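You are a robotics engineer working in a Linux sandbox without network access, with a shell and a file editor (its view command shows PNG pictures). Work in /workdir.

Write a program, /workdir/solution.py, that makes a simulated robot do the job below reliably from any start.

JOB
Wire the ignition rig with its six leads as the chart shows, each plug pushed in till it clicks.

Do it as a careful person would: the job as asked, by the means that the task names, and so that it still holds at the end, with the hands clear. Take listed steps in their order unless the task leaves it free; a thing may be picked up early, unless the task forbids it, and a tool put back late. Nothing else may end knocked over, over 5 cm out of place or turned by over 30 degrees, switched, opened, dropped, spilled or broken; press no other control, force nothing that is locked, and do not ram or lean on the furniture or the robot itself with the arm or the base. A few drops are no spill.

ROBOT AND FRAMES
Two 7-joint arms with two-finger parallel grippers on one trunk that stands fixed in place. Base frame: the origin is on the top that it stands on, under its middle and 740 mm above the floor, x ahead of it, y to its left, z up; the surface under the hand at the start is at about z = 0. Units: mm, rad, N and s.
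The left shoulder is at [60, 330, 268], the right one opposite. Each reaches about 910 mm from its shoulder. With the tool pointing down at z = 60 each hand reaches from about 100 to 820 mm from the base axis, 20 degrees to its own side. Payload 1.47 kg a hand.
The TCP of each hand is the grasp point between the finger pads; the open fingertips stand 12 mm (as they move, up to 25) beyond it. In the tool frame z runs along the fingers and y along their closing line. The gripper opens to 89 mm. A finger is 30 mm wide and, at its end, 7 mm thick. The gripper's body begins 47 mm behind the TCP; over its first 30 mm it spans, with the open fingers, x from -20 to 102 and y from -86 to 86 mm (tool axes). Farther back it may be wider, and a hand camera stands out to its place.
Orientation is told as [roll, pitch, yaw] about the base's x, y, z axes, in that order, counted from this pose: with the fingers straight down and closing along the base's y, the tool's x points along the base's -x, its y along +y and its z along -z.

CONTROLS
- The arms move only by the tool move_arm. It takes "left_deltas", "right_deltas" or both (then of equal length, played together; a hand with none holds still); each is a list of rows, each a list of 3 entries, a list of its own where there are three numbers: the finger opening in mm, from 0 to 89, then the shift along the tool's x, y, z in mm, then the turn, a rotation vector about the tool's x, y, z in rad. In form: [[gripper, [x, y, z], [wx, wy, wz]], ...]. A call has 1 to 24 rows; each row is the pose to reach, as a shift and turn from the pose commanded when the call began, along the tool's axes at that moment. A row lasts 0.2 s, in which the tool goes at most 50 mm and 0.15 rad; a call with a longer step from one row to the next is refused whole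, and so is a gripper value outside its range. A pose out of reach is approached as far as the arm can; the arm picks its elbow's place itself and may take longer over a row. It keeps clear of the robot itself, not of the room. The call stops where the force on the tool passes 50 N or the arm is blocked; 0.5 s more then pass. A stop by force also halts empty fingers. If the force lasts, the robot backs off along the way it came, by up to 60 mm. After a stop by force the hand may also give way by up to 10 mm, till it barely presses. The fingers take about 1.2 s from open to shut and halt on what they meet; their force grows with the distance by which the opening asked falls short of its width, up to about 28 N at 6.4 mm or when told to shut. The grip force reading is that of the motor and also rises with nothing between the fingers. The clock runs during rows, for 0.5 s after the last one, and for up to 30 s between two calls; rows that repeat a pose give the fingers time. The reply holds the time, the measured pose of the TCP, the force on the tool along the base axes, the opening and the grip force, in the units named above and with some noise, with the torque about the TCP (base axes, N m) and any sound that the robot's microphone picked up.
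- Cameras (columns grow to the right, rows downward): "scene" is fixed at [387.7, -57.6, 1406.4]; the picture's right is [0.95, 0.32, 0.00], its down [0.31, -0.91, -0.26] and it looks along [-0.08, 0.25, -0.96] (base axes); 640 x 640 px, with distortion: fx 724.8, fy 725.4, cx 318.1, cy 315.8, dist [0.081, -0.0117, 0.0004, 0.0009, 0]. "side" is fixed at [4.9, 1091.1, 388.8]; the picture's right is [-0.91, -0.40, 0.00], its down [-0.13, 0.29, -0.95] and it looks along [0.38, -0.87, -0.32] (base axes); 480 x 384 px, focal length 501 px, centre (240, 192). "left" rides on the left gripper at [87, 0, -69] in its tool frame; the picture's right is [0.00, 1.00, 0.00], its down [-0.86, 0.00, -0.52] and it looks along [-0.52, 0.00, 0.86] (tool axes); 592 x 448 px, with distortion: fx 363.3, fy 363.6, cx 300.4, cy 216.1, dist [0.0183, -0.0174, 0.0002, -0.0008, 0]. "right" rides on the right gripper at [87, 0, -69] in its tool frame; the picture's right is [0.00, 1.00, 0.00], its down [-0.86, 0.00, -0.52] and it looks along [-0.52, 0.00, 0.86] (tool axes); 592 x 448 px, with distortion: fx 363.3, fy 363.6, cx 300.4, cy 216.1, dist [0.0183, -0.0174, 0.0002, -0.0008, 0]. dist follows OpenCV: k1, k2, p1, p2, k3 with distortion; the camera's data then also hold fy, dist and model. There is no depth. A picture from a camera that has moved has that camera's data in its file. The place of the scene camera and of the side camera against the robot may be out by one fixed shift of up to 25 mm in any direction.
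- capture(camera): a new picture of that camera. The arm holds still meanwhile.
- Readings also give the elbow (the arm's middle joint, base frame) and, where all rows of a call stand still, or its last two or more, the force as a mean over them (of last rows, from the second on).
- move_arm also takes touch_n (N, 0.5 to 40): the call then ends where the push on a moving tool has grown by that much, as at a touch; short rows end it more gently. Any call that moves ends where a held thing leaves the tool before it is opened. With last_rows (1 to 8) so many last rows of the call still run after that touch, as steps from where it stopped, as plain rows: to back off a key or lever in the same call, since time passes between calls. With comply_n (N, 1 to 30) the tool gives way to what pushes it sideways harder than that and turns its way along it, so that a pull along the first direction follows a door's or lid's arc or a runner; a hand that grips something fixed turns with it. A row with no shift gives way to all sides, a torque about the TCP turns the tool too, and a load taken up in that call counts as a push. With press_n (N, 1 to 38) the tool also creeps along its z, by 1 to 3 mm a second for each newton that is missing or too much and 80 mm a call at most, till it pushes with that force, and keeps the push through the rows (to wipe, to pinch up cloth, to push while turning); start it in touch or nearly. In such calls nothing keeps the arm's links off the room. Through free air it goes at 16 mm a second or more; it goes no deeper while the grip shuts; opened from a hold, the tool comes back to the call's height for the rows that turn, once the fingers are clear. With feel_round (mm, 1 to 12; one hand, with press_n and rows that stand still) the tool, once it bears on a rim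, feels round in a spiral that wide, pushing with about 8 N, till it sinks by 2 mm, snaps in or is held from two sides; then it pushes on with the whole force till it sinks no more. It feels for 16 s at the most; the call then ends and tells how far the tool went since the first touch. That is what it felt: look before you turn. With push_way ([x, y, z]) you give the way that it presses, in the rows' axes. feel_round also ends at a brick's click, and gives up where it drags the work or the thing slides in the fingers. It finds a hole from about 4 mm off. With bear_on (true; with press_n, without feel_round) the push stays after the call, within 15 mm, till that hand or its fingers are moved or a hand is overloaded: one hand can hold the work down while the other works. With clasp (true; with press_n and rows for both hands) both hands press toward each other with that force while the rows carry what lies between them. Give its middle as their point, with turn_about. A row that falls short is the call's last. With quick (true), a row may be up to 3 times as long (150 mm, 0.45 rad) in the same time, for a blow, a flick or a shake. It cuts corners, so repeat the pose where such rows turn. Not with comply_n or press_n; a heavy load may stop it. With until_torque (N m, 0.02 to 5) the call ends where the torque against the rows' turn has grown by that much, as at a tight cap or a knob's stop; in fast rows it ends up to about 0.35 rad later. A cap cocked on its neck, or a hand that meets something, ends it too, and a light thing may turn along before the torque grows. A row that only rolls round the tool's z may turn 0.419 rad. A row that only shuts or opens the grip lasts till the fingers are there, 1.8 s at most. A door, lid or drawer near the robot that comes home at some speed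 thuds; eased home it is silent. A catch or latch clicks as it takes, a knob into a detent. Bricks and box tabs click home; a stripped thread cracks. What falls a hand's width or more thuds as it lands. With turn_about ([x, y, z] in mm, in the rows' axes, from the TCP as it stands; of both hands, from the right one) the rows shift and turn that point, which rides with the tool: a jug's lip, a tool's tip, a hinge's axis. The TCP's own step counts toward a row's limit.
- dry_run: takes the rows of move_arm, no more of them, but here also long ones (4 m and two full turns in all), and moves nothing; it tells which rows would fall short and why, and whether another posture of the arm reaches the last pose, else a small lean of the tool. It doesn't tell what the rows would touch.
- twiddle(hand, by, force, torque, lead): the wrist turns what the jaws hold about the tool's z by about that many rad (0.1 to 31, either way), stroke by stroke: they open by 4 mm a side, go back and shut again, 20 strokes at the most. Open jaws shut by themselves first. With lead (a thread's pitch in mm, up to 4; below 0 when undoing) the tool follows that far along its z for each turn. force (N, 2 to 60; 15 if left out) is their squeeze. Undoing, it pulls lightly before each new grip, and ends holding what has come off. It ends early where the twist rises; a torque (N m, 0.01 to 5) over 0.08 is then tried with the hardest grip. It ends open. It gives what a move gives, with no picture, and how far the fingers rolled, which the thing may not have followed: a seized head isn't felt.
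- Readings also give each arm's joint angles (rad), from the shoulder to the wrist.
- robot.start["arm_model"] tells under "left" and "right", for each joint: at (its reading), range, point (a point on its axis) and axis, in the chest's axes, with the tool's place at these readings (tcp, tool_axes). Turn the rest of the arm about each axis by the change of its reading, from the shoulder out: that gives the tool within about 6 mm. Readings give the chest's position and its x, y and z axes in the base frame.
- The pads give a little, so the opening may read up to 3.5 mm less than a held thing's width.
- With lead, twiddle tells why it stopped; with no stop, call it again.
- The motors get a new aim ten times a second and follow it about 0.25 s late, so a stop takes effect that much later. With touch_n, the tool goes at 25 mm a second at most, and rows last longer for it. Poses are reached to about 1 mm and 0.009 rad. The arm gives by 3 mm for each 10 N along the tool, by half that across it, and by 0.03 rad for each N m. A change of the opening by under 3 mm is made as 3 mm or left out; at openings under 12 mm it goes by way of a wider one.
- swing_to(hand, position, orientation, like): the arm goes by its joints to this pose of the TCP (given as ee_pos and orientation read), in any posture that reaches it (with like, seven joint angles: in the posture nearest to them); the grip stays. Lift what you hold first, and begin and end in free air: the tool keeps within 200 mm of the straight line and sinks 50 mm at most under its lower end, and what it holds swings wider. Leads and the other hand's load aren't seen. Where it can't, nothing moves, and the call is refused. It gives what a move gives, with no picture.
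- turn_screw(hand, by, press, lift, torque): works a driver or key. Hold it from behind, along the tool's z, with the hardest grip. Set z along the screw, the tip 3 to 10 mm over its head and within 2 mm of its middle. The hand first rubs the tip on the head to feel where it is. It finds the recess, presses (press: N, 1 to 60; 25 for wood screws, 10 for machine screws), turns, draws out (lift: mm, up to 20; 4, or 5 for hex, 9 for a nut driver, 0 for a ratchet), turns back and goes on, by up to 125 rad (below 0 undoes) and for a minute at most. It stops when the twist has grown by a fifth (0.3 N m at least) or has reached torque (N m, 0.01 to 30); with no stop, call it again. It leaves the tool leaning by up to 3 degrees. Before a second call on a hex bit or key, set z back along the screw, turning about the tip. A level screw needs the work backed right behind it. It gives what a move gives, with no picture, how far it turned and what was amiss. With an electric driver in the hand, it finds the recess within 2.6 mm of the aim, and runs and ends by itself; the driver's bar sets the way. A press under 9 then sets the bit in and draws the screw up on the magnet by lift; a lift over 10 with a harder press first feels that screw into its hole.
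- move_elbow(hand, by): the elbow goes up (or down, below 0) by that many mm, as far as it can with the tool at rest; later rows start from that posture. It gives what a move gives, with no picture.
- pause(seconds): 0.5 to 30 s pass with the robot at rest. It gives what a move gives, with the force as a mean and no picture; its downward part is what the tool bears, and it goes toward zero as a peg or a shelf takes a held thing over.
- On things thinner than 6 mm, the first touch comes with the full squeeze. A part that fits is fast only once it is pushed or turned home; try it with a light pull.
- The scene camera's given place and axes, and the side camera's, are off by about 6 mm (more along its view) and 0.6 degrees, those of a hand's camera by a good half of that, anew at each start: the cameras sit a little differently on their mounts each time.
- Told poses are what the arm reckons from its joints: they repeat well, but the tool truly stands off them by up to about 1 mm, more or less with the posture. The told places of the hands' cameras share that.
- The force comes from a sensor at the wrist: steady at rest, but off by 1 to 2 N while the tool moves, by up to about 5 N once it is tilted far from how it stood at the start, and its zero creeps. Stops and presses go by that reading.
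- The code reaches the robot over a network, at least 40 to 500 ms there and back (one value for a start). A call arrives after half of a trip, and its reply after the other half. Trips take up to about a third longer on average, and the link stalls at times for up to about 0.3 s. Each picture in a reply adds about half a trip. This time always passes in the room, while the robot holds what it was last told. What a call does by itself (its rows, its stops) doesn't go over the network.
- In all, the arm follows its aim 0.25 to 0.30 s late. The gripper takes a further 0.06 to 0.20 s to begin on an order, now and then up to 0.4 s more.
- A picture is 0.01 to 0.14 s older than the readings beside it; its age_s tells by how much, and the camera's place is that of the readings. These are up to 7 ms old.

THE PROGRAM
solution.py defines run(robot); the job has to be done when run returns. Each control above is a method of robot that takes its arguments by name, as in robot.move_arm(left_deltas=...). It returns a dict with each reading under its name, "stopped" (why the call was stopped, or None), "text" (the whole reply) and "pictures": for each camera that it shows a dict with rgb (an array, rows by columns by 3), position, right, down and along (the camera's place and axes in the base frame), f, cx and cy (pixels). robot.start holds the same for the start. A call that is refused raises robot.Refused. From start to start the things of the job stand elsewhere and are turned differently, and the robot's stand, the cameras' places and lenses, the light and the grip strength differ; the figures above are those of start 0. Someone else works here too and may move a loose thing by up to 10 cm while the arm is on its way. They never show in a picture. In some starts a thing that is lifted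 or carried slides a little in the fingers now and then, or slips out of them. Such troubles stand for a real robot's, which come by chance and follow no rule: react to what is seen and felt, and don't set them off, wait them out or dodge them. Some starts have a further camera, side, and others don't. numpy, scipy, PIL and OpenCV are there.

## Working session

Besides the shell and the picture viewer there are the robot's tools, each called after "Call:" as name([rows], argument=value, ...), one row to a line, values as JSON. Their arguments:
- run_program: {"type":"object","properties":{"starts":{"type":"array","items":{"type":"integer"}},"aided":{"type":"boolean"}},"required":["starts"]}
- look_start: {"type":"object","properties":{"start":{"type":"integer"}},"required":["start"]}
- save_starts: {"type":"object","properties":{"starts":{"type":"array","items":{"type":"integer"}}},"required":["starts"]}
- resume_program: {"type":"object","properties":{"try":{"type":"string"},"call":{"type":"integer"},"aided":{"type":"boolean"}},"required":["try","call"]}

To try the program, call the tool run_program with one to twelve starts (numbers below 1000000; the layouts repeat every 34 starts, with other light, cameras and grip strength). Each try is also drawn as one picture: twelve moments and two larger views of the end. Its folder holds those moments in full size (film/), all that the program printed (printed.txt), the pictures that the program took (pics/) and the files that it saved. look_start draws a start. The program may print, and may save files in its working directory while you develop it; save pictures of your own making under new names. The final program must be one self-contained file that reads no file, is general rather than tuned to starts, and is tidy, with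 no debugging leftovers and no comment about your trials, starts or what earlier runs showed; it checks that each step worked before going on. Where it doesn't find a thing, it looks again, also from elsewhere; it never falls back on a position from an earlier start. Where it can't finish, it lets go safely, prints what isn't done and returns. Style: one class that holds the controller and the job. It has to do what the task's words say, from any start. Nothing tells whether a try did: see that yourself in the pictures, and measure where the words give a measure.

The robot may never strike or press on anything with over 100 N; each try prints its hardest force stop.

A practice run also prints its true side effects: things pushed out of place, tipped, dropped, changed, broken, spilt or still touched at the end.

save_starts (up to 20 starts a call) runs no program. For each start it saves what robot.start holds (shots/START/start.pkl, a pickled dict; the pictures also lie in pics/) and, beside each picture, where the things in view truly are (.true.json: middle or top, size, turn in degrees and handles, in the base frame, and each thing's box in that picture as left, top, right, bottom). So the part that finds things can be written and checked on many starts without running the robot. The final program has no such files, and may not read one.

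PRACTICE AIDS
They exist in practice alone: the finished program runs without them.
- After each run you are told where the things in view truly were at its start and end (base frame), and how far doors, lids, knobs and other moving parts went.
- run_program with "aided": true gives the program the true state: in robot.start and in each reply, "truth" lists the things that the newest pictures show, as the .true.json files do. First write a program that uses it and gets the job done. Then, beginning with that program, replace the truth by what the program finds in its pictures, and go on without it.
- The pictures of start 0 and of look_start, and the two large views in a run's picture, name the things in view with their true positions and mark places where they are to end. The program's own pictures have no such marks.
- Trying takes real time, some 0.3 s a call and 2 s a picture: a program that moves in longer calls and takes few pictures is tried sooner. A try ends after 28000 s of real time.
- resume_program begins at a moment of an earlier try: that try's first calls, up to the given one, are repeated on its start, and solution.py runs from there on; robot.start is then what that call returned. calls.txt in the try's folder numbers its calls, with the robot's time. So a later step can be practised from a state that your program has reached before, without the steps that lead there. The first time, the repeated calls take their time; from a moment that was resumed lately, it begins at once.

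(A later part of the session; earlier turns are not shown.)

```bash
cd /workdir; python t_press.py 017 bad 44 48 52 55 57 59 60 61 62 63 64 66 | cut -c1-230
```

```text
44 t=382.5 left red to battery s45 lean 0
    m(0.2 0.2 0.2) p60 P(0,0) d0.3 P(-2.2,0) d2.1 1.6:2 1.6:4 1.2:8 0.5:10 0.3:12 6.6:12 6.6:15 6.1:18 6.0:20 RISE 5.54(0.59,p61) AGAIN
    m(-0.4 0.2 -0.6) p64 P(0,0) d0.0 P(-2.2,0) d2.7 1.0:-2 1.0:2 1.0:4 0.6:8 -0.1:10 6.2:10 6.0:12 5.5:15 SNAP 1.7:9 True
44 t=1233.9 right blue to switch s45 lean -0
    m(-0.7 0.1 -0.4) p160 P(0,0) d1.4 2.3:2 1.9:4 1.0:6 0.5:7 -0.1:10 6.2:10 6.0:11 5.7:15 5.5:17 5.1:19 5.2:18 4.8:20 RISE 5.21(0.43,p161) AGAIN
    m(-1.1 0.2 -0.4) p164 P(0,0) d3.8 6.2:-1 6.2:3 6.1:6 5.0:10 5.1:11 4.6:15 4.2:17 4.1:20 3.8:21 RISE 6.84(0.50,p165) AGAIN
    m(-2.0 0.2 -0.5) p168 P(0,0) d1.1 P(-2.2,0) d3.5 0.2:1 -0.1:5 6.2:5 4.8:7 4.3:9 4.1:12 3.7:14 3.5:12 3.2:18 SNAP -0.5:10 True
44 t=1462.9 right blue to SW s35 lean 0
    m(-0.2 -0.2 -0.8) p183 P(0,0) d1.6 2.1:2 2.1:4 1.5:7 1.3:7 0.2:8 -0.1:11 6.2:11 6.1:12 5.9:13 5.4:16 5.3:17 5.1:19 4.8:20 4.7:21 RISE 5.17(0.42,p184) AGAIN
    m(-0.7 -0.0 -0.2) p187 P(0,0) d1.7 2.0:1 2.0:4 1.3:6 0.5:6 -0.1:9 6.2:9 5.6:10 5.3:12 5.0:14 4.5:15 SNAP 1.5:10 True
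48 t=815.5 left orange to 3 s35 lean 0
    m(-0.3 -0.2 0.8) p115 P(0,0) d7.9 7.1:-0 7.0:2 6.9:6 6.6:8 6.1:11 5.2:14 3.2:13 3.3:14 3.2:12 3.0:16 3.1:19 2.9:24 RISE 1.82(0.36,p116) AGAIN
    m(-0.4 -0.1 0.4) p119 P(0,0) d1.1 P(-2.2,0) d-0.2 P(2.2,0) d0.6 P(0,2) d4.0 11.0:1 10.6:5 8.5:3 8.0:6 8.0:9 7.7:12 7.2:16 6.3:15 5.1:16 3.5:16 SNAP 2.4:19 RISE 1.93(0.37,p120) True
52 t=166.4 left orange to A s35 lean 0
    m(-0.5 -0.1 0.1) p33 P(0,0) d8.4 6.6:-0 6.6:3 6.4:8 6.0:10 5.3:13 3.5:13 3.1:14 2.8:19 2.4:23 RISE 1.72(0.58,p34) AGAIN
    m(-0.5 -0.2 0.2) p37 P(0,0) d8.6 6.4:0 6.6:4 6.5:7 6.1:11 5.2:14 SNAP 2.3:8 True
52 t=268.1 left orange to 2 s55 lean 0
    m(-0.3 -0.2 -0.1) p46 P(0,0) d0.4 P(-2.2,0) d8.0 7.0:1 7.0:4 7.0:8 7.0:14 6.4:17 6.0:20 RISE 4.83(0.56,p47) AGAIN
    m(-0.1 -0.1 0.2) p50 P(0,0) d9.0 6.0:-1 6.0:3 5.9:7 5.2:12 4.7:13 SNAP 1.4:8 True
52 t=678.3 left red to battery s35 lean 0
    m(0.3 0.3 -0.3) p86 P(0,0) d3.1 0.6:-1 0.6:3 -0.0:6 6.3:6 5.6:8 5.2:12 5.1:15 4.7:20 RISE 4.25(0.61,p87) AGAIN
    m(0.2 0.2 -0.5) p90 P(0,0) d2.5 1.2:1 0.9:6 -0.1:7 6.2:7 6.0:9 5.5:11 4.6:14 SNAP 0.8:8 True
52 t=923.5 left red to battery s35 lean 0
     False
52 t=1564.4 left blue to switch s45 lean -0
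     SLID  P(0,0) d0.2 P(-2.2,0) d0.4 P(2.2,0) d1.4 2.3:1 2.0:4 1.1:5 1.0:9 0.8:15 P(0,2) d-0.0 P(0,-2) d0.1 P(-4.4,0) d0.0 P(4.4,0) d2.6 1.1:2 1.1:7 0.9:9 0.7:11 0.2:13 6.5:13 5.5:16 5.5:17 4.9:16 4.8:15 3.2:19 3.5:12 2.5:10 4.8:
    m(0.0 0.0 0.0) p193 P(0,0) d7.4 2.6:0 1.1:2 1.0:8 0.3:10 -0.4:10 RISE 6.58(0.07,p194) AGAIN
    m(0.0 0.0 0.0) p197 P(0,0) d6.2 3.8:0 2.6:0 1.2:3 1.3:7 0.8:9 0.3:12 0.1:12 0.3:15 -0.3:13 RISE -1.09(0.22,p198) AGAIN
    m(-0.0 -0.0 -0.2) p201 P(0,0) d6.6 3.4:-0 2.2:0 1.1:3 0.9:6 -0.4:6 RISE 3.15(0.04,p202) AGAIN
    m(-0.0 -0.0 -0.7) p205 P(0,0) d6.7 3.3:0 2.3:0 0.7:0 0.7:3 0.4:10 -0.0:10 RISE 10.67(0.19,p206) AGAIN
    m(0.0 0.0 0.0) p209 P(0,0) d6.1 3.9:0 2.5:0 0.8:0 0.2:3 -0.1:6 RISE 11.48(0.26,p210) AGAIN
    m(-0.0 -0.0 -0.4) p213 P(0,0) d5.8 4.2:-0 2.5:0 1.1:0 -0.3:2 RISE 7.13(0.08,p214) AGAIN
     False
52 t=1891.5 left blue to switch s45 lean 0
    m(-0.3 -0.1 -0.3) p223 P(0,0) d2.9 0.8:-1 0.8:3 0.4:6 -0.5:8 5.8:8 5.2:12 5.0:12 4.5:16 4.2:19 SNAP 0.3:14 RISE 0.76(0.45,p224) True
52 t=2022.5 left blue to SW s45 lean 0
     False
52 t=2059.1 left blue to SW s45 lean -0
    m(0.7 -0.1 0.5) p245 P(0,0) d3.5 0.2:-1 0.1:4 -0.5:6 5.8:6 5.3:8 4.9:13 4.8:15 4.3:19 3.8:23 RISE 3.63(0.51,p246) AGAIN
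    m(-0.4 -0.2 0.7) p249 P(0,0) d2.7 1.0:2 0.7:5 -0.1:7 6.2:7 6.2:12 6.0:16 5.6:19 5.4:22 RISE 13.87(0.20,p250) AGAIN
    m(-0.8 -0.1 1.3) p253 P(0,0) d3.3 0.4:-1 0.3:4 0.2:6 -0.8:10 5.5:10 4.9:12 4.3:14 SNAP 1.0:8 True
57 t=101.9 left orange to B s35 lean 0
    m(0.1 0.2 -0.3) p19 P(0,0) d7.7 7.3:0 7.4:3 7.4:6 7.4:9 7.3:11 7.3:12 7.2:16 7.1:16 6.9:18 6.6:21 RISE 6.18(0.63,p20) AGAIN
    m(-0.5 0.6 -0.4) p23 P(0,0) d0.5 P(-2.2,0) d3.9 11.1:1 11.0:3 10.6:6 10.4:7 10.2:9 10.0:12 9.7:14 9.5:14 9.5:14 9.4:16 9.0:18 9.0:20 8.9:21 RISE 8.34(0.46,p24) AGAIN
     SLID  P(0,0) d8.8 6.2:1 6.3:4 6.2:5 6.1:9 5.8:10 5.0:12 5.0:14 4.8:16 4.4:17 SNAP 0.5:11 True
57 t=981.1 right orange to 4 s35 lean 0
    m(-0.7 -0.2 0.8) p121 P(0,0) d6.1 8.9:-3 9.1:2 8.1:3 7.7:5 6.6:7 6.2:10 5.6:13 5.3:12 5.0:14 4.9:14 3.0:14 3.2:14 3.0:16 2.8:15 2.8:16 2.8:19 2.6:20 RISE 1.91(0.42,p122) AGAIN
    m(-0.8 -0.4 1.2) p125 P(0,0) d6.6 8.4:-4 8.6:-1 7.9:3 7.6:6 7.6:11 6.9:12 6.3:14 5.0:14 3.0:14 3.0:14 2.7:13 SNAP 2.0:15 RISE 1.32(0.53,p126) True
57 t=1349.0 right orange to 3 s45 lean 0
    m(0.6 0.0 0.6) p166 P(0,0) d6.2 8.8:-2 9.0:1 7.6:3 7.0:6 6.6:10 6.5:12 6.4:16 5.7:17 5.5:21 RISE 5.89(0.72,p167) AGAIN
    m(0.0 0.1 1.6) p170 P(0,0) d8.6 6.4:1 6.7:3 6.8:10 6.7:12 6.2:14 6.0:19 6.1:21 RISE 5.96(0.53,p171) AGAIN
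    m(-0.4 0.1 1.4) p174 P(0,0) d1.7 2.0:0 2.1:3 0.5:3 -0.4:6 10.9:6 10.5:9 9.9:11 7.2:8 7.2:13 7.1:10 7.0:15 6.9:16 6.9:19 6.6:20 6.3:20 RISE 6.37(0.62,p175) AGAIN
    m(-1.0 0.1 1.3) p178 P(0,0) d6.5 8.5:-2 8.7:0 7.5:2 7.3:4 6.8:8 6.3:10 6.0:11 4.8:14 4.7:14 3.3:14 2.6:16 SNAP 1.6:16 RISE 1.62(0.32,p179) True
57 t=1691.4 right blue to SW s45 lean 0
    m(-0.1 0.1 0.8) p203 P(0,0) d2.6 1.1:2 0.9:5 -0.2:6 6.1:6 5.8:7 5.3:9 5.1:15 4.9:18 4.4:18 SNAP 1.1:15 RISE 0.63(0.36,p204) True
59 t=563.4 right red to battery s35 lean -0
    m(1.4 0.2 0.2) p70 P(0,0) d1.7 2.0:2 2.0:6 0.9:7 0.3:8 -0.0:10 6.3:10 5.3:14 5.2:13 5.0:17 4.6:22 RISE 3.47(0.36,p71) AGAIN
    m(1.1 0.1 0.6) p74 P(0,0) d1.5 2.2:2 1.8:5 0.9:6 0.1:9 -0.5:12 5.8:12 5.3:13 SNAP 2.2:8 True
59 t=732.5 right red to 3V s45 lean 0
    m(1.7 0.0 -0.3) p92 P(0,0) d0.2 P(-2.2,0) d-1.5 P(2.2,0) d0.4 P(0,2) d-1.0 P(0,-2) d-1.4 P(-4.4,0) d-1.4 P(4.4,0) d-0.8 P(-2.2,2) d-0.7 P(2.2,-2) d-0.6 P(-2.2,-2) d-1.6 P(2.2,2) d0.6 AGAIN
    m(1.4 0.2 -1.9) p95 P(0,0) d1.1 P(-2.2,0) d0.1 P(2.2,0) d2.3 1.4:3 0.9:6 0.1:7 -0.5:9 5.8:9 5.3:12 4.8:15 4.3:17 SNAP 0.6:11 True
59 t=1262.7 right orange to 3 s55 lean -0
    m(0.3 0.1 -0.7) p153 P(0,0) d3.7 11.3:2 10.7:4 8.5:3 7.4:6 7.1:8 6.2:9 5.5:11 5.0:14 4.7:16 3.0:18 3.1:16 2.7:17 2.4:16 2.6:18 2.4:18 2.2:18 1.9:23 RISE 1.7(0.44,p154) AGAIN
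    m(-0.4 0.1 0.2) p157 P(0,0) d6.0 9.0:-3 9.1:3 7.5:4 6.9:6 6.4:8 5.7:10 5.2:12 3.4:11 3.1:16 2.7:16 2.7:14 2.4:15 2.3:20 2.3:19 2.1:20 RISE 1.58(0.47,p158) AGAIN
    m(-0.3 -0.1 0.3) p161 P(0,0) d8.7 6.3:-0 6.2:3 5.6:9 5.1:12 4.9:10 4.6:13 2.9:15 2.3:13 2.0:16 2.0:21 RISE 1.54(0.48,p162) AGAIN
    m(-0.6 0.1 -0.4) p165 P(0,0) d8.8 6.2:0 6.4:3 6.0:9 5.7:10 4.7:13 3.1:12 3.0:10 2.7:13 2.2:16 SNAP 1.8:20 RISE 1.68(0.50,p166) True
59 t=1484.9 right blue to switch s35 lean 0
    m(0.1 0.0 0.6) p175 P(0,0) d1.2 2.5:2 2.0:6 1.7:7 0.8:8 0.5:10 -0.3:14 6.0:14 5.8:16 5.8:18 5.7:20 5.1:22 RISE 5.(0.37,p176) AGAIN
    m(-0.7 -0.2 1.1) p179 P(0,0) d2.5 1.2:-1 1.6:3 1.3:5 1.2:7 1.0:12 P(-2.2,0) d2.2 1.5:-1 1.6:1 1.3:4 1.0:8 1.2:11 0.8:14 P(2.2,0) d-0.8 P(0,2) d1.3 2.4:1 2.7:4 1.3:5 0.8:8 0.4:10 -0.1:13 6.2:13 5.9:15 5.7:17 5.6:19 5.0:21 RISE 
    m(-1.3 -0.2 1.0) p183 P(0,0) d2.6 1.1:-1 1.4:2 1.4:5 0.8:7 0.4:11 -0.0:13 6.3:13 6.0:16 5.7:16 5.7:18 5.5:22 RISE 1.(0.29,p184) AGAIN
    m(-1.6 -0.4 1.1) p187 P(0,0) d2.7 1.0:-1 1.1:2 1.1:4 0.8:8 -0.0:9 6.3:9 6.0:11 5.5:15 5.2:18 4.8:20 SNAP 1.0:14 RISE -0.53(0.31,p188) True
60 t=367.0 left red to battery s35 lean -0
    m(-0.9 -0.2 -0.2) p57 P(0,0) d2.4 1.3:2 1.1:5 0.8:7 -0.5:8 5.8:8 5.2:9 5.1:13 4.7:16 4.5:18 4.7:20 RISE 1.18(0.28,p58) AGAIN
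    m(-1.0 -0.2 0.6) p61 P(0,0) d2.0 1.7:3 1.3:5 0.7:8 -0.3:8 6.0:8 5.6:9 5.0:13 4.4:14 SNAP 0.6:10 True
61 t=235.5 right orange to A s-55 lean 0
    m(-0.0 2.1 -0.8) p39 P(0,0) d5.0 10.0:1 10.0:3 9.7:8 7.3:5 7.3:9 7.2:10 6.8:14 6.3:17 6.5:19 5.7:21 AGAIN
    m(-0.1 2.0 -0.7) p43 P(0,0) d5.8 9.2:1 9.2:4 7.6:3 7.1:6 7.0:9 6.4:12 5.5:14 5.0:15 4.3:17 SNAP -0.0:9 True
61 t=630.8 right orange to C s35 lean 0
    m(-0.1 -0.1 0.3) p88 P(0,0) d0.8 P(-2.2,0) d1.1 P(2.2,0) d0.9 P(0,2) d0.2 P(0,-2) d0.5 P(-4.4,0) d0.4 P(4.4,0) d0.7 P(-2.2,2) d0.5 P(2.2,-2) d0.5 P(-2.2,-2) d1.2 P(2.2,2) d0.4 AGAIN
    m(-0.2 -0.0 0.2) p91 P(0,0) d0.4 P(-2.2,0) d4.7 10.3:2 10.3:3 10.2:6 7.5:4 7.4:8 7.4:9 6.5:11 5.9:14 6.1:13 5.7:13 5.4:16 5.1:18 4.6:20 SNAP 0.3:11 True
61 t=913.9 right orange to 3 s55 lean 0
    m(-1.1 -0.2 -0.3) p118 P(0,0) d1.5 2.2:1 1.3:4 0.4:4 -1.0:3 10.3:3 8.2:5 7.4:5 7.4:10 7.4:15 7.0:20 RISE 6.77(0.48,p119) AGAIN
    m(-0.9 -0.2 -0.1) p122 P(0,0) d6.9 8.1:-3 8.3:0 7.5:3 7.1:6 7.0:10 5.5:9 4.6:12 4.4:13 4.3:12 4.7:13 4.5:15 4.4:18 SNAP 0.3:11 True
62 t=342.7 left orange to 2 s55 lean 0
     False
62 t=731.2 left orange to C s35 lean 0
    m(-0.1 -0.1 -0.3) p102 P(0,0) d6.4 8.6:-3 8.5:2 7.6:2 6.9:6 6.8:11 6.6:13 6.0:16 5.3:20 RISE 4.9(0.74,p103) AGAIN
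    m(-0.4 -0.1 -0.4) p106 P(0,0) d6.0 9.0:-3 8.8:2 7.6:4 7.5:7 6.9:10 5.5:10 4.5:14 SNAP 1.6:8 True
62 t=834.1 right orange to 4 s-55 lean -0
    m(0.2 1.5 1.0) p118 P(0,0) d4.4 10.6:1 10.8:3 10.7:6 10.7:7 9.7:10 9.7:12 9.5:13 9.3:16 9.1:17 8.8:19 8.3:20 8.2:21 AGAIN
     SLID  P(0,0) d7.1 7.9:-3 8.2:0 7.7:3 6.5:4 6.6:6 6.5:8 6.5:10 5.5:11 5.1:13 4.3:14 3.8:16 3.7:18 3.5:20 SNAP -0.3:16 True
62 t=1049.4 right orange to 3 s35 lean 0
    m(0.5 0.0 0.2) p141 P(0,0) d5.7 9.3:-2 9.7:1 9.3:2 7.8:4 7.9:5 7.6:8 7.2:9 7.1:10 7.2:12 7.1:15 6.2:16 5.3:15 5.0:16 3.6:16 3.6:16 3.4:18 3.2:17 3.0:16 3.2:17 2.7:18 2.8:20 2.8:22 RISE 1.78(0.56,p142) AGAIN
    m(0.2 -0.0 0.3) p145 P(0,0) d6.5 8.5:-2 9.2:2 8.4:3 7.2:3 7.3:5 7.2:8 6.6:9 6.3:11 5.5:12 4.9:13 4.5:15 2.9:15 2.7:16 2.2:18 SNAP 0.7:19 RISE 2.8(0.57,p146) AGAIN
    m(-1.3 -0.2 0.0) p149 P(0,0) d7.8 7.2:0 7.1:2 7.0:5 6.6:7 6.1:8 6.0:10 5.1:10 5.1:12 3.2:13 3.3:12 2.8:14 2.7:17 2.5:19 SNAP 1.8:20 RISE 2.43(0.53,p150) True
62 t=1243.8 right blue to switch s-55 lean 0
     SLID  P(0,0) d3.0 0.7:0 1.0:2 0.9:7 0.9:9 0.9:14 P(-2.2,0) d3.1 0.6:1 0.9:4 0.3:8 -0.0:9 6.3:9 6.0:11 5.0:12 5.0:11 4.3:12 3.2:12 3.0:13 2.2:15 1.3:13 0.8:16 0.1:17 -1.3:18 AGAIN
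    m(-0.0 0.0 -0.0) p163 P(0,0) d7.3 2.7:-0 2.4:5 1.7:5 0.9:7 1.0:10 -0.1:12 AGAIN
    m(0.0 -0.0 0.0) p167 P(0,0) d7.5 2.5:0 2.6:5 2.4:8 2.0:10 1.4:11 1.0:14 0.3:11 -0.4:14 AGAIN
    m(0.0 -0.0 -0.0) p171 P(0,0) d7.5 2.5:1 2.0:3 1.3:5 1.0:8 0.4:10 -0.2:13 AGAIN
    m(0.0 -0.0 -0.0) p175 P(0,0) d7.6 2.4:0 2.1:3 1.9:8 0.9:8 0.4:9 0.3:13 -0.5:12 AGAIN
    m(0.0 -0.0 0.0) p179 P(0,0) d7.8 2.2:0 2.1:3 1.6:5 1.3:7 0.7:9 0.0:13 0.0:12 -0.2:16 AGAIN
    m(-0.0 0.0 -0.0) p183 P(0,0) d7.9 2.1:0 1.8:2 1.4:5 0.8:8 0.3:10 -0.2:10 AGAIN
     False
62 t=1586.5 right blue to switch s35 lean 0
    m(-0.1 0.0 0.2) p193 P(0,0) d3.1 0.6:-1 0.7:2 0.9:4 0.1:8 -0.2:8 6.1:8 5.8:12 5.5:15 5.2:16 5.2:18 4.9:22 RISE 2.9(0.27,p194) AGAIN
    m(0.1 0.0 0.2) p197 P(0,0) d3.9 6.1:-1 6.4:2 6.4:5 5.7:8 5.3:10 4.9:13 4.1:15 SNAP 0.6:9 True
62 t=1746.2 right blue to SW s35 lean 0
    m(0.7 0.1 0.2) p212 P(0,0) d1.5 2.2:2 2.2:4 1.8:5 0.8:7 0.5:7 0.1:10 -0.3:12 6.0:12 5.8:14 5.7:15 5.6:18 5.4:17 5.6:19 5.0:21 RISE -0.25(0.30,p213) AGAIN
    m(0.2 0.1 0.6) p216 P(0,0) d-1.0 P(-2.2,0) d-0.9 P(2.2,0) d-0.1 P(0,2) d0.4 P(0,-2) d2.4 1.3:2 1.3:5 0.9:7 0.6:8 -0.6:9 5.7:9 5.3:9 5.3:12 4.9:14 4.5:15 2.9:15 1.9:17 SNAP 1.2:18 RISE 2.94(0.36,p217) True
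63 t=414.8 left red to battery s35 lean -0
    m(-0.3 -0.1 -0.0) p57 P(0,0) d2.2 1.5:2 1.3:6 0.4:6 -0.1:8 6.2:8 5.8:11 5.2:14 4.8:18 4.4:19 2.8:19 2.5:21 RISE 4.08(0.51,p58) AGAIN
     SLID  P(0,0) d1.7 2.0:2 1.5:6 0.6:6 0.3:9 -0.1:12 6.2:12 6.1:15 5.3:20 5.1:22 RISE 4.86(0.54,p62) AGAIN
    m(-0.2 0.1 0.7) p65 P(0,0) d2.1 1.6:2 1.3:6 0.7:9 0.3:12 6.6:12 6.4:15 6.4:18 6.2:20 RISE 6.25(0.53,p66) AGAIN
     SLID  P(0,0) d1.7 2.0:0 1.6:4 0.8:5 0.2:7 -0.9:8 5.4:8 5.2:11 4.6:14 4.6:17 4.5:23 RISE 4.68(0.46,p70) AGAIN
    m(-0.2 0.3 0.2) p73 P(0,0) d2.6 1.1:2 0.5:6 -0.1:6 6.2:6 5.8:9 5.4:12 5.2:18 4.7:21 RISE 4.56(0.46,p74) AGAIN
    m(-0.7 0.4 0.1) p77 P(0,0) d0.8 P(-2.2,0) d2.2 1.5:3 1.1:7 0.8:10 0.6:12 P(2.2,0) d0.1 P(0,2) d2.5 1.2:2 1.1:5 0.6:9 0.1:12 6.4:12 6.0:14 5.6:18 5.0:20 RISE 4.79(0.30,p78) AGAIN
    m(-1.1 0.4 0.3) p81 P(0,0) d2.1 1.6:1 1.0:4 -0.2:6 6.1:6 5.2:6 4.5:9 3.8:12 3.6:16 3.5:14 3.4:21 RISE 3.98(0.48,p82) AGAIN
     False
63 t=834.0 left red to 3V s55 lean -20
     SLID  P(0,0) d-0.1 P(-2.2,0) d2.4 1.3:2 1.1:6 0.2:6 -0.4:8 5.9:8 5.8:10 5.2:13 5.1:18 4.3:19 1.8:16 1.3:18 0.7:20 -0.5:21 RISE 4.78(0.41,p101) AGAIN
     SLID  P(0,0) d3.3 0.4:-1 0.4:3 0.4:6 -0.7:9 5.6:9 5.1:11 4.6:14 2.1:10 SNAP 1.8:14 RISE 0.97(0.50,p105) True
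63 t=1126.5 right orange to D s-75 lean 0
    m(-0.5 -0.4 -0.6) p138 P(0,0) d2.8 0.9:-0 0.2:0 -0.6:2 10.7:2 9.7:4 9.6:7 9.3:10 9.4:12 9.3:15 9.3:18 9.2:23 RISE 1.38(0.37,p139) AGAIN
    m(-0.5 -0.2 -1.0) p142 P(0,0) d9.7 5.3:0 5.2:3 5.3:6 4.8:9 4.2:12 3.8:14 SNAP 0.1:8 True
63 t=1465.1 left blue to switch s35 lean 0
    m(-0.3 0.0 -1.2) p172 P(0,0) d2.2 1.5:2 1.0:5 0.3:6 -0.8:9 5.5:9 5.3:12 5.4:14 4.7:18 4.2:20 3.7:21 RISE 4.04(0.37,p173) AGAIN
    m(-1.1 -0.1 -0.4) p176 P(0,0) d4.6 5.4:-1 5.4:3 5.1:6 4.7:8 4.3:11 3.3:14 SNAP -0.1:8 True
63 t=1573.8 left blue to SW s45 lean 0
    m(2.3 0.2 0.2) p185 P(0,0) d0.1 P(-2.2,0) d3.5 0.2:-2 0.2:3 0.2:6 0.0:9 -0.6:12 5.7:12 5.3:17 4.2:19 3.1:21 RISE 5.44(0.42,p186) AGAIN
     SLID  P(0,0) d2.0 1.7:2 1.2:5 0.3:7 -0.4:10 5.9:10 5.5:12 5.1:14 SNAP 1.5:9 True
64 t=376.9 left red to battery s35 lean 0
    m(0.1 0.0 -0.1) p57 P(0,0) d2.2 1.5:2 1.3:5 0.9:8 0.1:8 -0.3:9 6.0:9 6.0:13 5.9:14 5.7:15 6.0:17 6.0:17 5.8:16 5.5:20 5.6:20 RISE 4.1(0.39,p58) AGAIN
    m(-0.3 0.1 -0.1) p61 P(0,0) d2.0 1.7:2 1.7:4 0.5:6 0.4:9 0.3:13 6.6:13 6.5:14 6.1:14 6.0:18 6.0:20 5.8:23 RISE 5.56(0.43,p62) AGAIN
    m(0.1 0.0 0.2) p65 P(0,0) d2.6 1.1:2 1.1:6 -0.4:6 5.9:6 5.6:8 5.2:10 4.9:13 4.6:11 4.1:16 4.2:16 4.2:17 4.1:21 RISE 3.94(0.34,p66) AGAIN
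    m(-0.5 -0.2 -0.2) p69 P(0,0) d1.9 1.8:2 1.4:5 1.0:7 0.1:7 -0.6:10 5.7:10 5.0:12 4.9:14 4.7:16 SNAP 0.4:11 True
64 t=630.7 left red to 3V s35 lean 0
    m(0.3 0.2 0.2) p84 P(0,0) d2.2 1.5:2 1.3:5 -0.3:7 6.0:7 6.0:9 5.9:13 5.7:13 5.7:15 5.8:17 5.7:20 5.5:23 RISE 4.46(0.40,p85) AGAIN
    m(-0.2 0.0 -0.5) p88 P(0,0) d1.9 1.8:3 1.1:6 0.5:6 0.3:11 0.1:14 6.4:14 6.4:14 6.3:13 6.3:14 6.4:18 6.3:21 RISE 5.45(0.28,p89) AGAIN
    m(-0.2 -0.1 0.4) p92 P(0,0) d1.8 1.9:2 1.7:5 0.4:6 0.2:7 -0.2:12 6.1:12 6.2:14 6.1:16 5.7:17 5.8:18 5.7:16 5.6:21 RISE 3.6(0.34,p93) AGAIN
    m(0.2 0.1 -0.2) p96 P(0,0) d2.0 1.7:2 1.4:5 0.9:8 -0.3:8 6.0:8 5.7:10 4.8:13 4.8:12 4.2:12 SNAP 0.9:9 True
64 t=1283.3 left blue to SW s45 lean 0
    m(0.7 -0.0 -1.3) p159 P(0,0) d2.2 1.5:2 1.0:5 0.7:6 -0.7:10 5.6:10 5.2:11 4.8:15 4.2:14 4.1:14 4.0:14 2.8:13 2.6:12 2.3:13 2.0:14 2.0:11 1.6:16 SNAP 1.3:17 RISE 0.78(0.43,p160) True
66 t=813.0 left red to battery s35 lean -0
    m(-0.2 0.0 0.8) p155 P(0,0) d1.9 1.8:2 1.5:5 0.2:7 -0.6:10 5.7:10 5.8:14 5.3:18 5.1:21 RISE -1.09(0.34,p156) AGAIN
    m(-0.3 -0.1 0.4) p159 P(0,0) d3.0 0.7:-0 0.7:3 -0.0:6 6.3:6 5.7:10 5.3:12 4.8:15 SNAP 1.1:8 True
66 t=920.4 left red to battery s35 lean 0
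     SLID  P(0,0) d-1.3 P(-2.2,0) d-1.4 P(2.2,0) d-1.3 P(0,2) d-1.3 P(0,-2) d-1.4 P(-4.4,0) d-0.9 P(4.4,0) d-1.4 P(-2.2,2) d-1.3 P(2.2,-2) d-1.3 P(-2.2,-2) d-1.4 P(2.2,2) d-1.4 AGAIN
    m(-0.2 0.0 -0.1) p171 P(0,0) d-1.1 P(-2.2,0) d-1.2 P(2.2,0) d-0.9 P(0,2) d-0.9 P(0,-2) d-1.0 P(-4.4,0) d-0.8 P(4.4,0) d-1.2 P(-2.2,2) d-1.1 P(2.2,-2) d-1.0 P(-2.2,-2) d-1.2 P(2.2,2) d-1.0 AGAIN
    m(-0.0 0.5 -0.1) p174 P(0,0) d-0.8 P(-2.2,0) d-0.7 P(2.2,0) d-0.6 P(0,2) d-0.9 P(0,-2) d-0.8 P(-4.4,0) d-0.6 P(4.4,0) d-0.9 P(-2.2,2) d-0.9 P(2.2,-2) d-0.5 P(-2.2,-2) d-0.8 P(2.2,2) d-0.5 AGAIN
    m(0.3 0.5 -1.0) p177 P(0,0) d-0.5 P(-2.2,0) d-0.4 P(2.2,0) d-0.6 P(0,2) d-0.4 P(0,-2) d-0.4 P(-4.4,0) d-0.5 P(4.4,0) d-0.5 P(-2.2,2) d-0.2 P(2.2,-2) d-0.4 P(-2.2,-2) d-0.6 P(2.2,2) d-0.4 AGAIN
    m(0.5 0.4 -1.1) p180 P(0,0) d-0.4 P(-2.2,0) d-0.8 P(2.2,0) d-0.7 P(0,2) d-0.6 P(0,-2) d-0.8 P(-4.4,0) d-0.5 P(4.4,0) d-0.5 P(-2.2,2) d-0.7 P(2.2,-2) d-0.6 P(-2.2,-2) d-0.5 P(2.2,2) d-0.5 AGAIN
    m(0.3 0.5 -1.1) p183 P(0,0) d-0.5 P(-2.2,0) d-0.3 P(2.2,0) d-0.6 P(0,2) d-0.6 P(0,-2) d-0.5 P(-4.4,0) d-0.4 P(4.4,0) d-0.5 P(-2.2,2) d-0.4 P(2.2,-2) d-0.6 P(-2.2,-2) d-0.4 P(2.2,2) d-0.5 AGAIN
    m(0.3 0.4 -1.2) p186 P(0,0) d-0.3 P(-2.2,0) d-0.2 P(2.2,0) d-0.6 P(0,2) d-0.5 P(0,-2) d-0.3 P(-4.4,0) d-0.2 P(4.4,0) d-0.4 P(-2.2,2) d-0.5 P(2.2,-2) d-0.3 P(-2.2,-2) d-0.5 P(2.2,2) d-0.4 AGAIN
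     False
66 t=1730.4 left orange to 4 s35 lean 0
    m(-0.4 0.0 0.3) p228 P(0,0) d1.6 2.1:0 1.4:2 0.0:2 -0.7:6 10.6:6 10.2:9 9.2:8 9.0:12 8.5:14 8.1:19 7.7:20 6.9:18 6.4:19 6.1:22 RISE 5.41(0.55,p229) AGAIN
     SLID  P(0,0) d-0.0 P(-2.2,0) d3.9 11.1:1 11.3:3 10.7:8 10.4:10 8.9:8 8.4:13 7.7:16 7.6:20 6.7:20 5.7:22 RISE 4.58(0.49,p233) AGAIN
    m(1.3 0.6 -0.2) p236 P(0,0) d6.0 9.0:-3 9.0:2 8.0:3 7.6:6 7.3:9 6.7:13 6.1:16 5.8:16 SNAP 1.2:8 True
66 t=2036.8 right orange to 3 s35 lean -0
    m(-0.2 -0.0 2.1) p263 P(0,0) d1.7 2.0:0 1.3:1 -0.2:3 11.1:3 10.5:3 10.2:6 9.9:8 9.6:9 9.4:12 9.4:14 9.0:15 9.0:16 8.8:18 8.6:19 8.4:20 RISE 8.79(0.54,p264) AGAIN
    m(-0.6 -0.1 1.5) p267 P(0,0) d1.2 P(-2.2,0) d1.1 P(2.2,0) d1.4 2.3:1 2.0:3 0.7:3 -0.2:4 11.1:4 10.1:4 9.5:6 7.0:5 6.6:7 6.5:9 6.6:12 6.4:12 6.3:15 6.2:16 6.3:20 5.7:21 RISE 5.54(0.51,p268) AGAIN
     SLID  P(0,0) d8.4 6.6:1 6.6:3 6.7:6 6.3:8 6.2:9 5.3:11 4.9:13 4.3:14 SNAP 0.5:9 True
66 t=2213.6 left blue to switch s45 lean 0
    m(0.1 -0.0 -0.2) p280 P(0,0) d2.8 0.9:-1 1.0:3 0.4:7 -0.0:8 6.3:8 5.9:11 5.4:15 5.1:17 4.7:21 RISE -1.96(0.38,p281) AGAIN
    m(-0.3 -0.1 0.4) p284 P(0,0) d3.1 0.6:-1 0.6:2 0.2:7 -0.3:10 6.0:10 5.8:13 5.6:17 5.1:20 4.3:21 RISE 4.35(0.49,p285) AGAIN
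    m(-1.7 -0.1 0.5) p288 P(0,0) d1.1 P(-2.2,0) d-0.1 P(2.2,0) d0.5 P(0,2) d2.3 1.4:2 1.5:4 0.2:7 -0.4:9 5.9:9 5.2:12 4.7:14 SNAP 0.6:8 True
66 t=2472.3 right blue to SW s35 lean -0
    m(-0.4 0.0 1.5) p303 P(0,0) d2.4 1.3:1 1.3:4 0.9:6 0.7:8 -0.4:8 5.9:8 5.4:10 5.5:12 4.9:12 4.8:13 4.7:12 4.7:16 4.3:15 4.3:17 SNAP 0.8:14 RISE -0.23(0.43,p304) True
```

```bash
cd /workdir; seg(){ awk -v a=$2 -v b=$3 '$1+0>=a && $1+0<=b' runs/017_start$1/printed.txt | grep -E "press|probe|AGAIN|RESULT|in hand|socket|SWEEP|heard|rise" | cut -c1-130; }; seg 64 630 790; echo; seg 57 101 200
```

```text
 663.2    in hand [0.29 0.12 0.08] 0.71 [0.42 2.49 0.11] [ 7. -0.] 0.75 13.0 pic 82
 665.1    in hand [ 0.34  0.16 -0.01] 0.63 [1.   0.05 0.  ] [ 4. -0.] 0.61 13.0 pic 83
 667.5    in hand [0.34 0.2  0.24] 0.55 [0.31 1.67 0.25] [ 3. -0.] 0.57 13.0 pic 84
 667.5    socket [-0.21  0.06  0.06] 9
 671.5    probe (0, 0) depth 2.2 [-1.6   0.11 -0.09]
 671.5    press 1.5 [-0.1  0.1  1.6] [-140.   49.] [0. 0.]
 672.9    press 1.3 [-1.3  0.6  4.6] [-182.   -9.] [-2.  1.]
 674.3    press -0.3 [-1.8  0.3  6.9] [-87. -16.] [-4.   0.8]
 674.3    press 6.0 [-1.8  0.3  6.9] [-87. -16.] [0. 0.]
 675.8    press 6.0 [-1.8 -0.9  8.8] [-21. -49.] [-1.7 -0.3]
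 677.2    press 5.9 [-3.3 -0.4 13. ] [-79. -34.] [-2.1 -1.3]
 678.7    press 5.7 [-2.6 -0.6 12.8] [-32. -36.] [-3.7 -2. ]
 680.1    press 5.7 [-1.4 -0.4 14.8] [-29.  64.] [-4.4 -2.7]
 681.6    press 5.8 [-3.2 -0.3 16.9] [-36. -23.] [-5.  -1.4]
 683.0    press 5.7 [-3.  -1.  19.6] [-4. 16.] [-5.7 -1.9]
 684.4    press 5.5 [-4.   0.4 22.7] [-8. -3.] [-5.8 -1.6]
 685.5    rise [0.54 0.28 4.46] 0.40 1 pic 85 []
 685.5    AGAIN False
 688.5    SWEEP 0 [array([80., 42.]), array([-80., -42.]), array([ 57., -18.]), array([-20.,  37.]), array([14., 46.]), array([-86
 703.8    in hand [ 0.1   0.06 -0.27] 0.76 [ 0.07  0.62 -0.3 ] [ 1. -1.] 0.76 13.3 pic 86
 705.0    in hand [ 0.11  0.15 -0.53] 0.69 [ 0.    1.63 -0.55] [ 2. -1.] 0.73 13.3 pic 87
 707.3    in hand [-0.18  0.01 -0.46] 0.60 [ 0.46  2.29 -0.4 ] [ 9. -1.] 0.63 13.0 pic 88
 707.3    socket [-0.31  0.09  0.14] 12
 711.0    probe (0, 0) depth 1.9 [-2.7  -0.14  0.39]
 711.0    press 1.8 [ 0.4 -0.1  2.7] [ 51. 191.] [0. 0.]
 712.4    press 1.1 [-1.2  0.7  6.3] [66. 68.] [1. 2.]
 713.8    press 0.5 [-1.4  0.1  6.3] [-14.  73.] [2.3 3.4]
 715.2    press 0.3 [-1.9  0.4 11. ] [-14.  73.] [2.1 4.8]
 716.7    press 0.1 [-4.  -0.4 14.3] [100.  -1.] [1.8 6.3]
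 716.7    press 6.4 [-4.  -0.4 14.3] [100.  -1.] [0. 0.]
 718.1    press 6.4 [-3.3  0.2 13.7] [70. 32.] [ 2. -0.]
 719.5    press 6.3 [-2.6 -0.3 12.8] [-44.  50.] [3.4 0.6]
 721.0    press 6.3 [-1.9 -0.6 14.4] [-7. 44.] [2.5 1.6]
 722.4    press 6.4 [-4.7  1.1 17.8] [-29.   4.] [2.4 2.5]
 724.0    press 6.3 [-3.2 -0.1 21.4] [-29.  62.] [1.8 2.6]
 724.8    rise [ 1.65 -0.03  5.45] 0.28 1 pic 89 []
 724.8    AGAIN False
 727.9    SWEEP 1 [array([80., 42.]), array([-80., -42.]), array([ 57., -18.]), array([-20.,  37.]), array([14., 46.]), array([-86
 743.0    in hand [ 0.16 -0.05 -0.12] 0.69 [ 0.24 -0.91 -0.13] [-1. -0.] 0.69 13.0 pic 90
 744.2    in hand [0.17 0.15 0.03] 0.68 [0.96 0.86 0.06] [ 8. -0.] 0.68 13.0 pic 91
 758.1    in hand [-0.2  -0.05  0.41] 0.60 [-0.19 -0.06  0.43] [-0.  0.] 0.60 13.0 pic 92
 758.1    socket [-0.26 -0.02  0.02] 12
 761.8    probe (0, 0) depth 1.8 [-2.   -0.22 -0.92]
 761.8    press 1.9 [-0.9 -0.3  2. ] [-15. -85.] [0. 0.]
 763.2    press 1.7 [-1.7 -0.2  5.1] [ 46. -47.] [-0.3 -1.7]
 764.6    press 0.4 [-2.4  1.   6. ] [ -51. -118.] [ 0.6 -2.6]
 766.1    press 0.2 [-1.9  0.3  7.3] [-68. -21.] [-0.4 -4.6]
 767.5    press -0.2 [-3.5  0.2 11.9] [ -2. -59.] [-1.8 -5.1]
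 767.5    press 6.1 [-3.5  0.2 11.9] [ -2. -59.] [0. 0.]
 769.0    press 6.2 [-2.9  0.9 14.4] [-45.   5.] [-0.  -1.2]
 770.4    press 6.1 [-3.3  0.2 16.2] [ -52. -129.] [-0.9 -1.1]
 771.9    press 5.7 [-3.7  0.7 16.9] [-24. -94.] [-2.  -3.1]
 773.3    press 5.8 [-1.2 -1.8 17.6] [49. 30.] [-2.5 -5. ]
 774.8    press 5.7 [-1.2 -0.4 16.4] [-14.  -7.] [-1.5 -4.3]
 776.2    press 5.6 [-3.4  0.2 21.3] [-19. -20.] [-1.8 -4.5]
 777.1    rise [-1.28 -0.16  3.6 ] 0.34 1 pic 93 []
 777.1    AGAIN False
 780.1    SWEEP 2 [array([80., 42.]), array([-80., -42.]), array([ 57., -18.]), array([-20.,  37.]), array([14., 46.]), array([-86

 135.3    in hand [ 0.18 -0.11 -0.37] 0.63 [ 0.2  -1.19 -0.39] [-3. -0.] 0.64 13.7 pic 17
 136.7    in hand [ 0.16 -0.03 -0.57] 0.64 [ 0.15 -0.6  -0.6 ] [-2. -0.] 0.65 13.7 pic 18
 139.1    in hand [ 0.13  0.17 -0.33] 0.64 [ 0.09 -0.05 -0.35] [-1. -0.] 0.65 13.7 pic 19
 139.1    socket [0.14 0.34 0.37] 5
 144.3    probe (0, 0) depth 7.7 [-0.4  -0.24 -0.27]
 144.3    press 7.3 [-0.2 -0.3  0.4] [52. 23.] [0. 0.]
 145.8    press 7.4 [-0.2 -0.9  2.7] [ 16. -25.] [1.1 0.5]
 147.2    press 7.4 [-0.3  0.5  5.7] [-32.  -3.] [ 1.4 -0.1]
 148.7    press 7.4 [-2.4  2.3  8.7] [  7. -34.] [ 0.7 -0.1]
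 150.2    press 7.3 [-1.9  2.7 11.3] [-8. 22.] [ 0.9 -0.8]
 151.7    press 7.3 [-1.7  1.9 12.4] [14.  4.] [ 0.7 -0.4]
 153.1    press 7.2 [-2.9  2.8 15.6] [-24. -25.] [ 1.  -0.3]
 154.6    press 7.1 [-2.3  2.  16.2] [-8. -5.] [ 0.5 -0.8]
 156.1    press 6.9 [-2.7  2.6 18.1] [-31.  -9.] [ 0.4 -0.9]
 157.6    press 6.6 [-3.3  2.2 20.7] [ 2. -8.] [-0.3 -1. ]
 158.5    rise [-0.   -0.06  6.18] 0.63 1 pic 20 []
 158.5    AGAIN False
 161.8    SWEEP 0 [array([-55., -71.]), array([ 71., -55.]), array([-71.,  55.]), array([ 11., -89.]), array([-89., -11.]), array(
 177.5    in hand [-0.48  0.54 -0.53] 0.70 [-0.61  2.79 -0.47] [ 4. -0.] 0.72 13.2 pic 21
 178.8    in hand [ 0.02  0.75 -0.65] 0.70 [-0.13  3.51 -0.62] [ 5. -0.] 0.73 13.2 pic 22
 181.3    in hand [-0.48  0.63 -0.42] 0.72 [-0.58  3.18 -0.35] [ 5. -0.] 0.76 13.2 pic 23
 181.3    socket [0.17 0.43 0.58] 5
 184.8    probe (0, 0) depth 0.5 [-0.8   0.03 -0.1 ]
 189.8    probe (-2.2, 0) depth 3.9 [-0.7  -0.17 -0.15]
 189.8    press 11.1 [-0.1 -0.2  0.7] [ -6. -11.] [0. 0.]
 191.2    press 11.0 [-1.5  0.7  2.7] [  3. -45.] [-0.1 -0.2]
 192.7    press 10.6 [-2.4  1.9  6.3] [ 31. -23.] [-0.1 -1.1]
 194.2    press 10.4 [-1.7  1.9  7.3] [ 30. -19.] [ 0.5 -1.6]
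 195.7    press 10.2 [-2.7  2.2  9.4] [24.  0.] [ 1.1 -2. ]
 197.2    press 10.0 [-2.1  1.9 11.7] [ 31. -14.] [ 1.6 -2. ]
 198.7    press 9.7 [-2.6  2.  13.5] [45. -2.] [ 2.2 -2.2]
```

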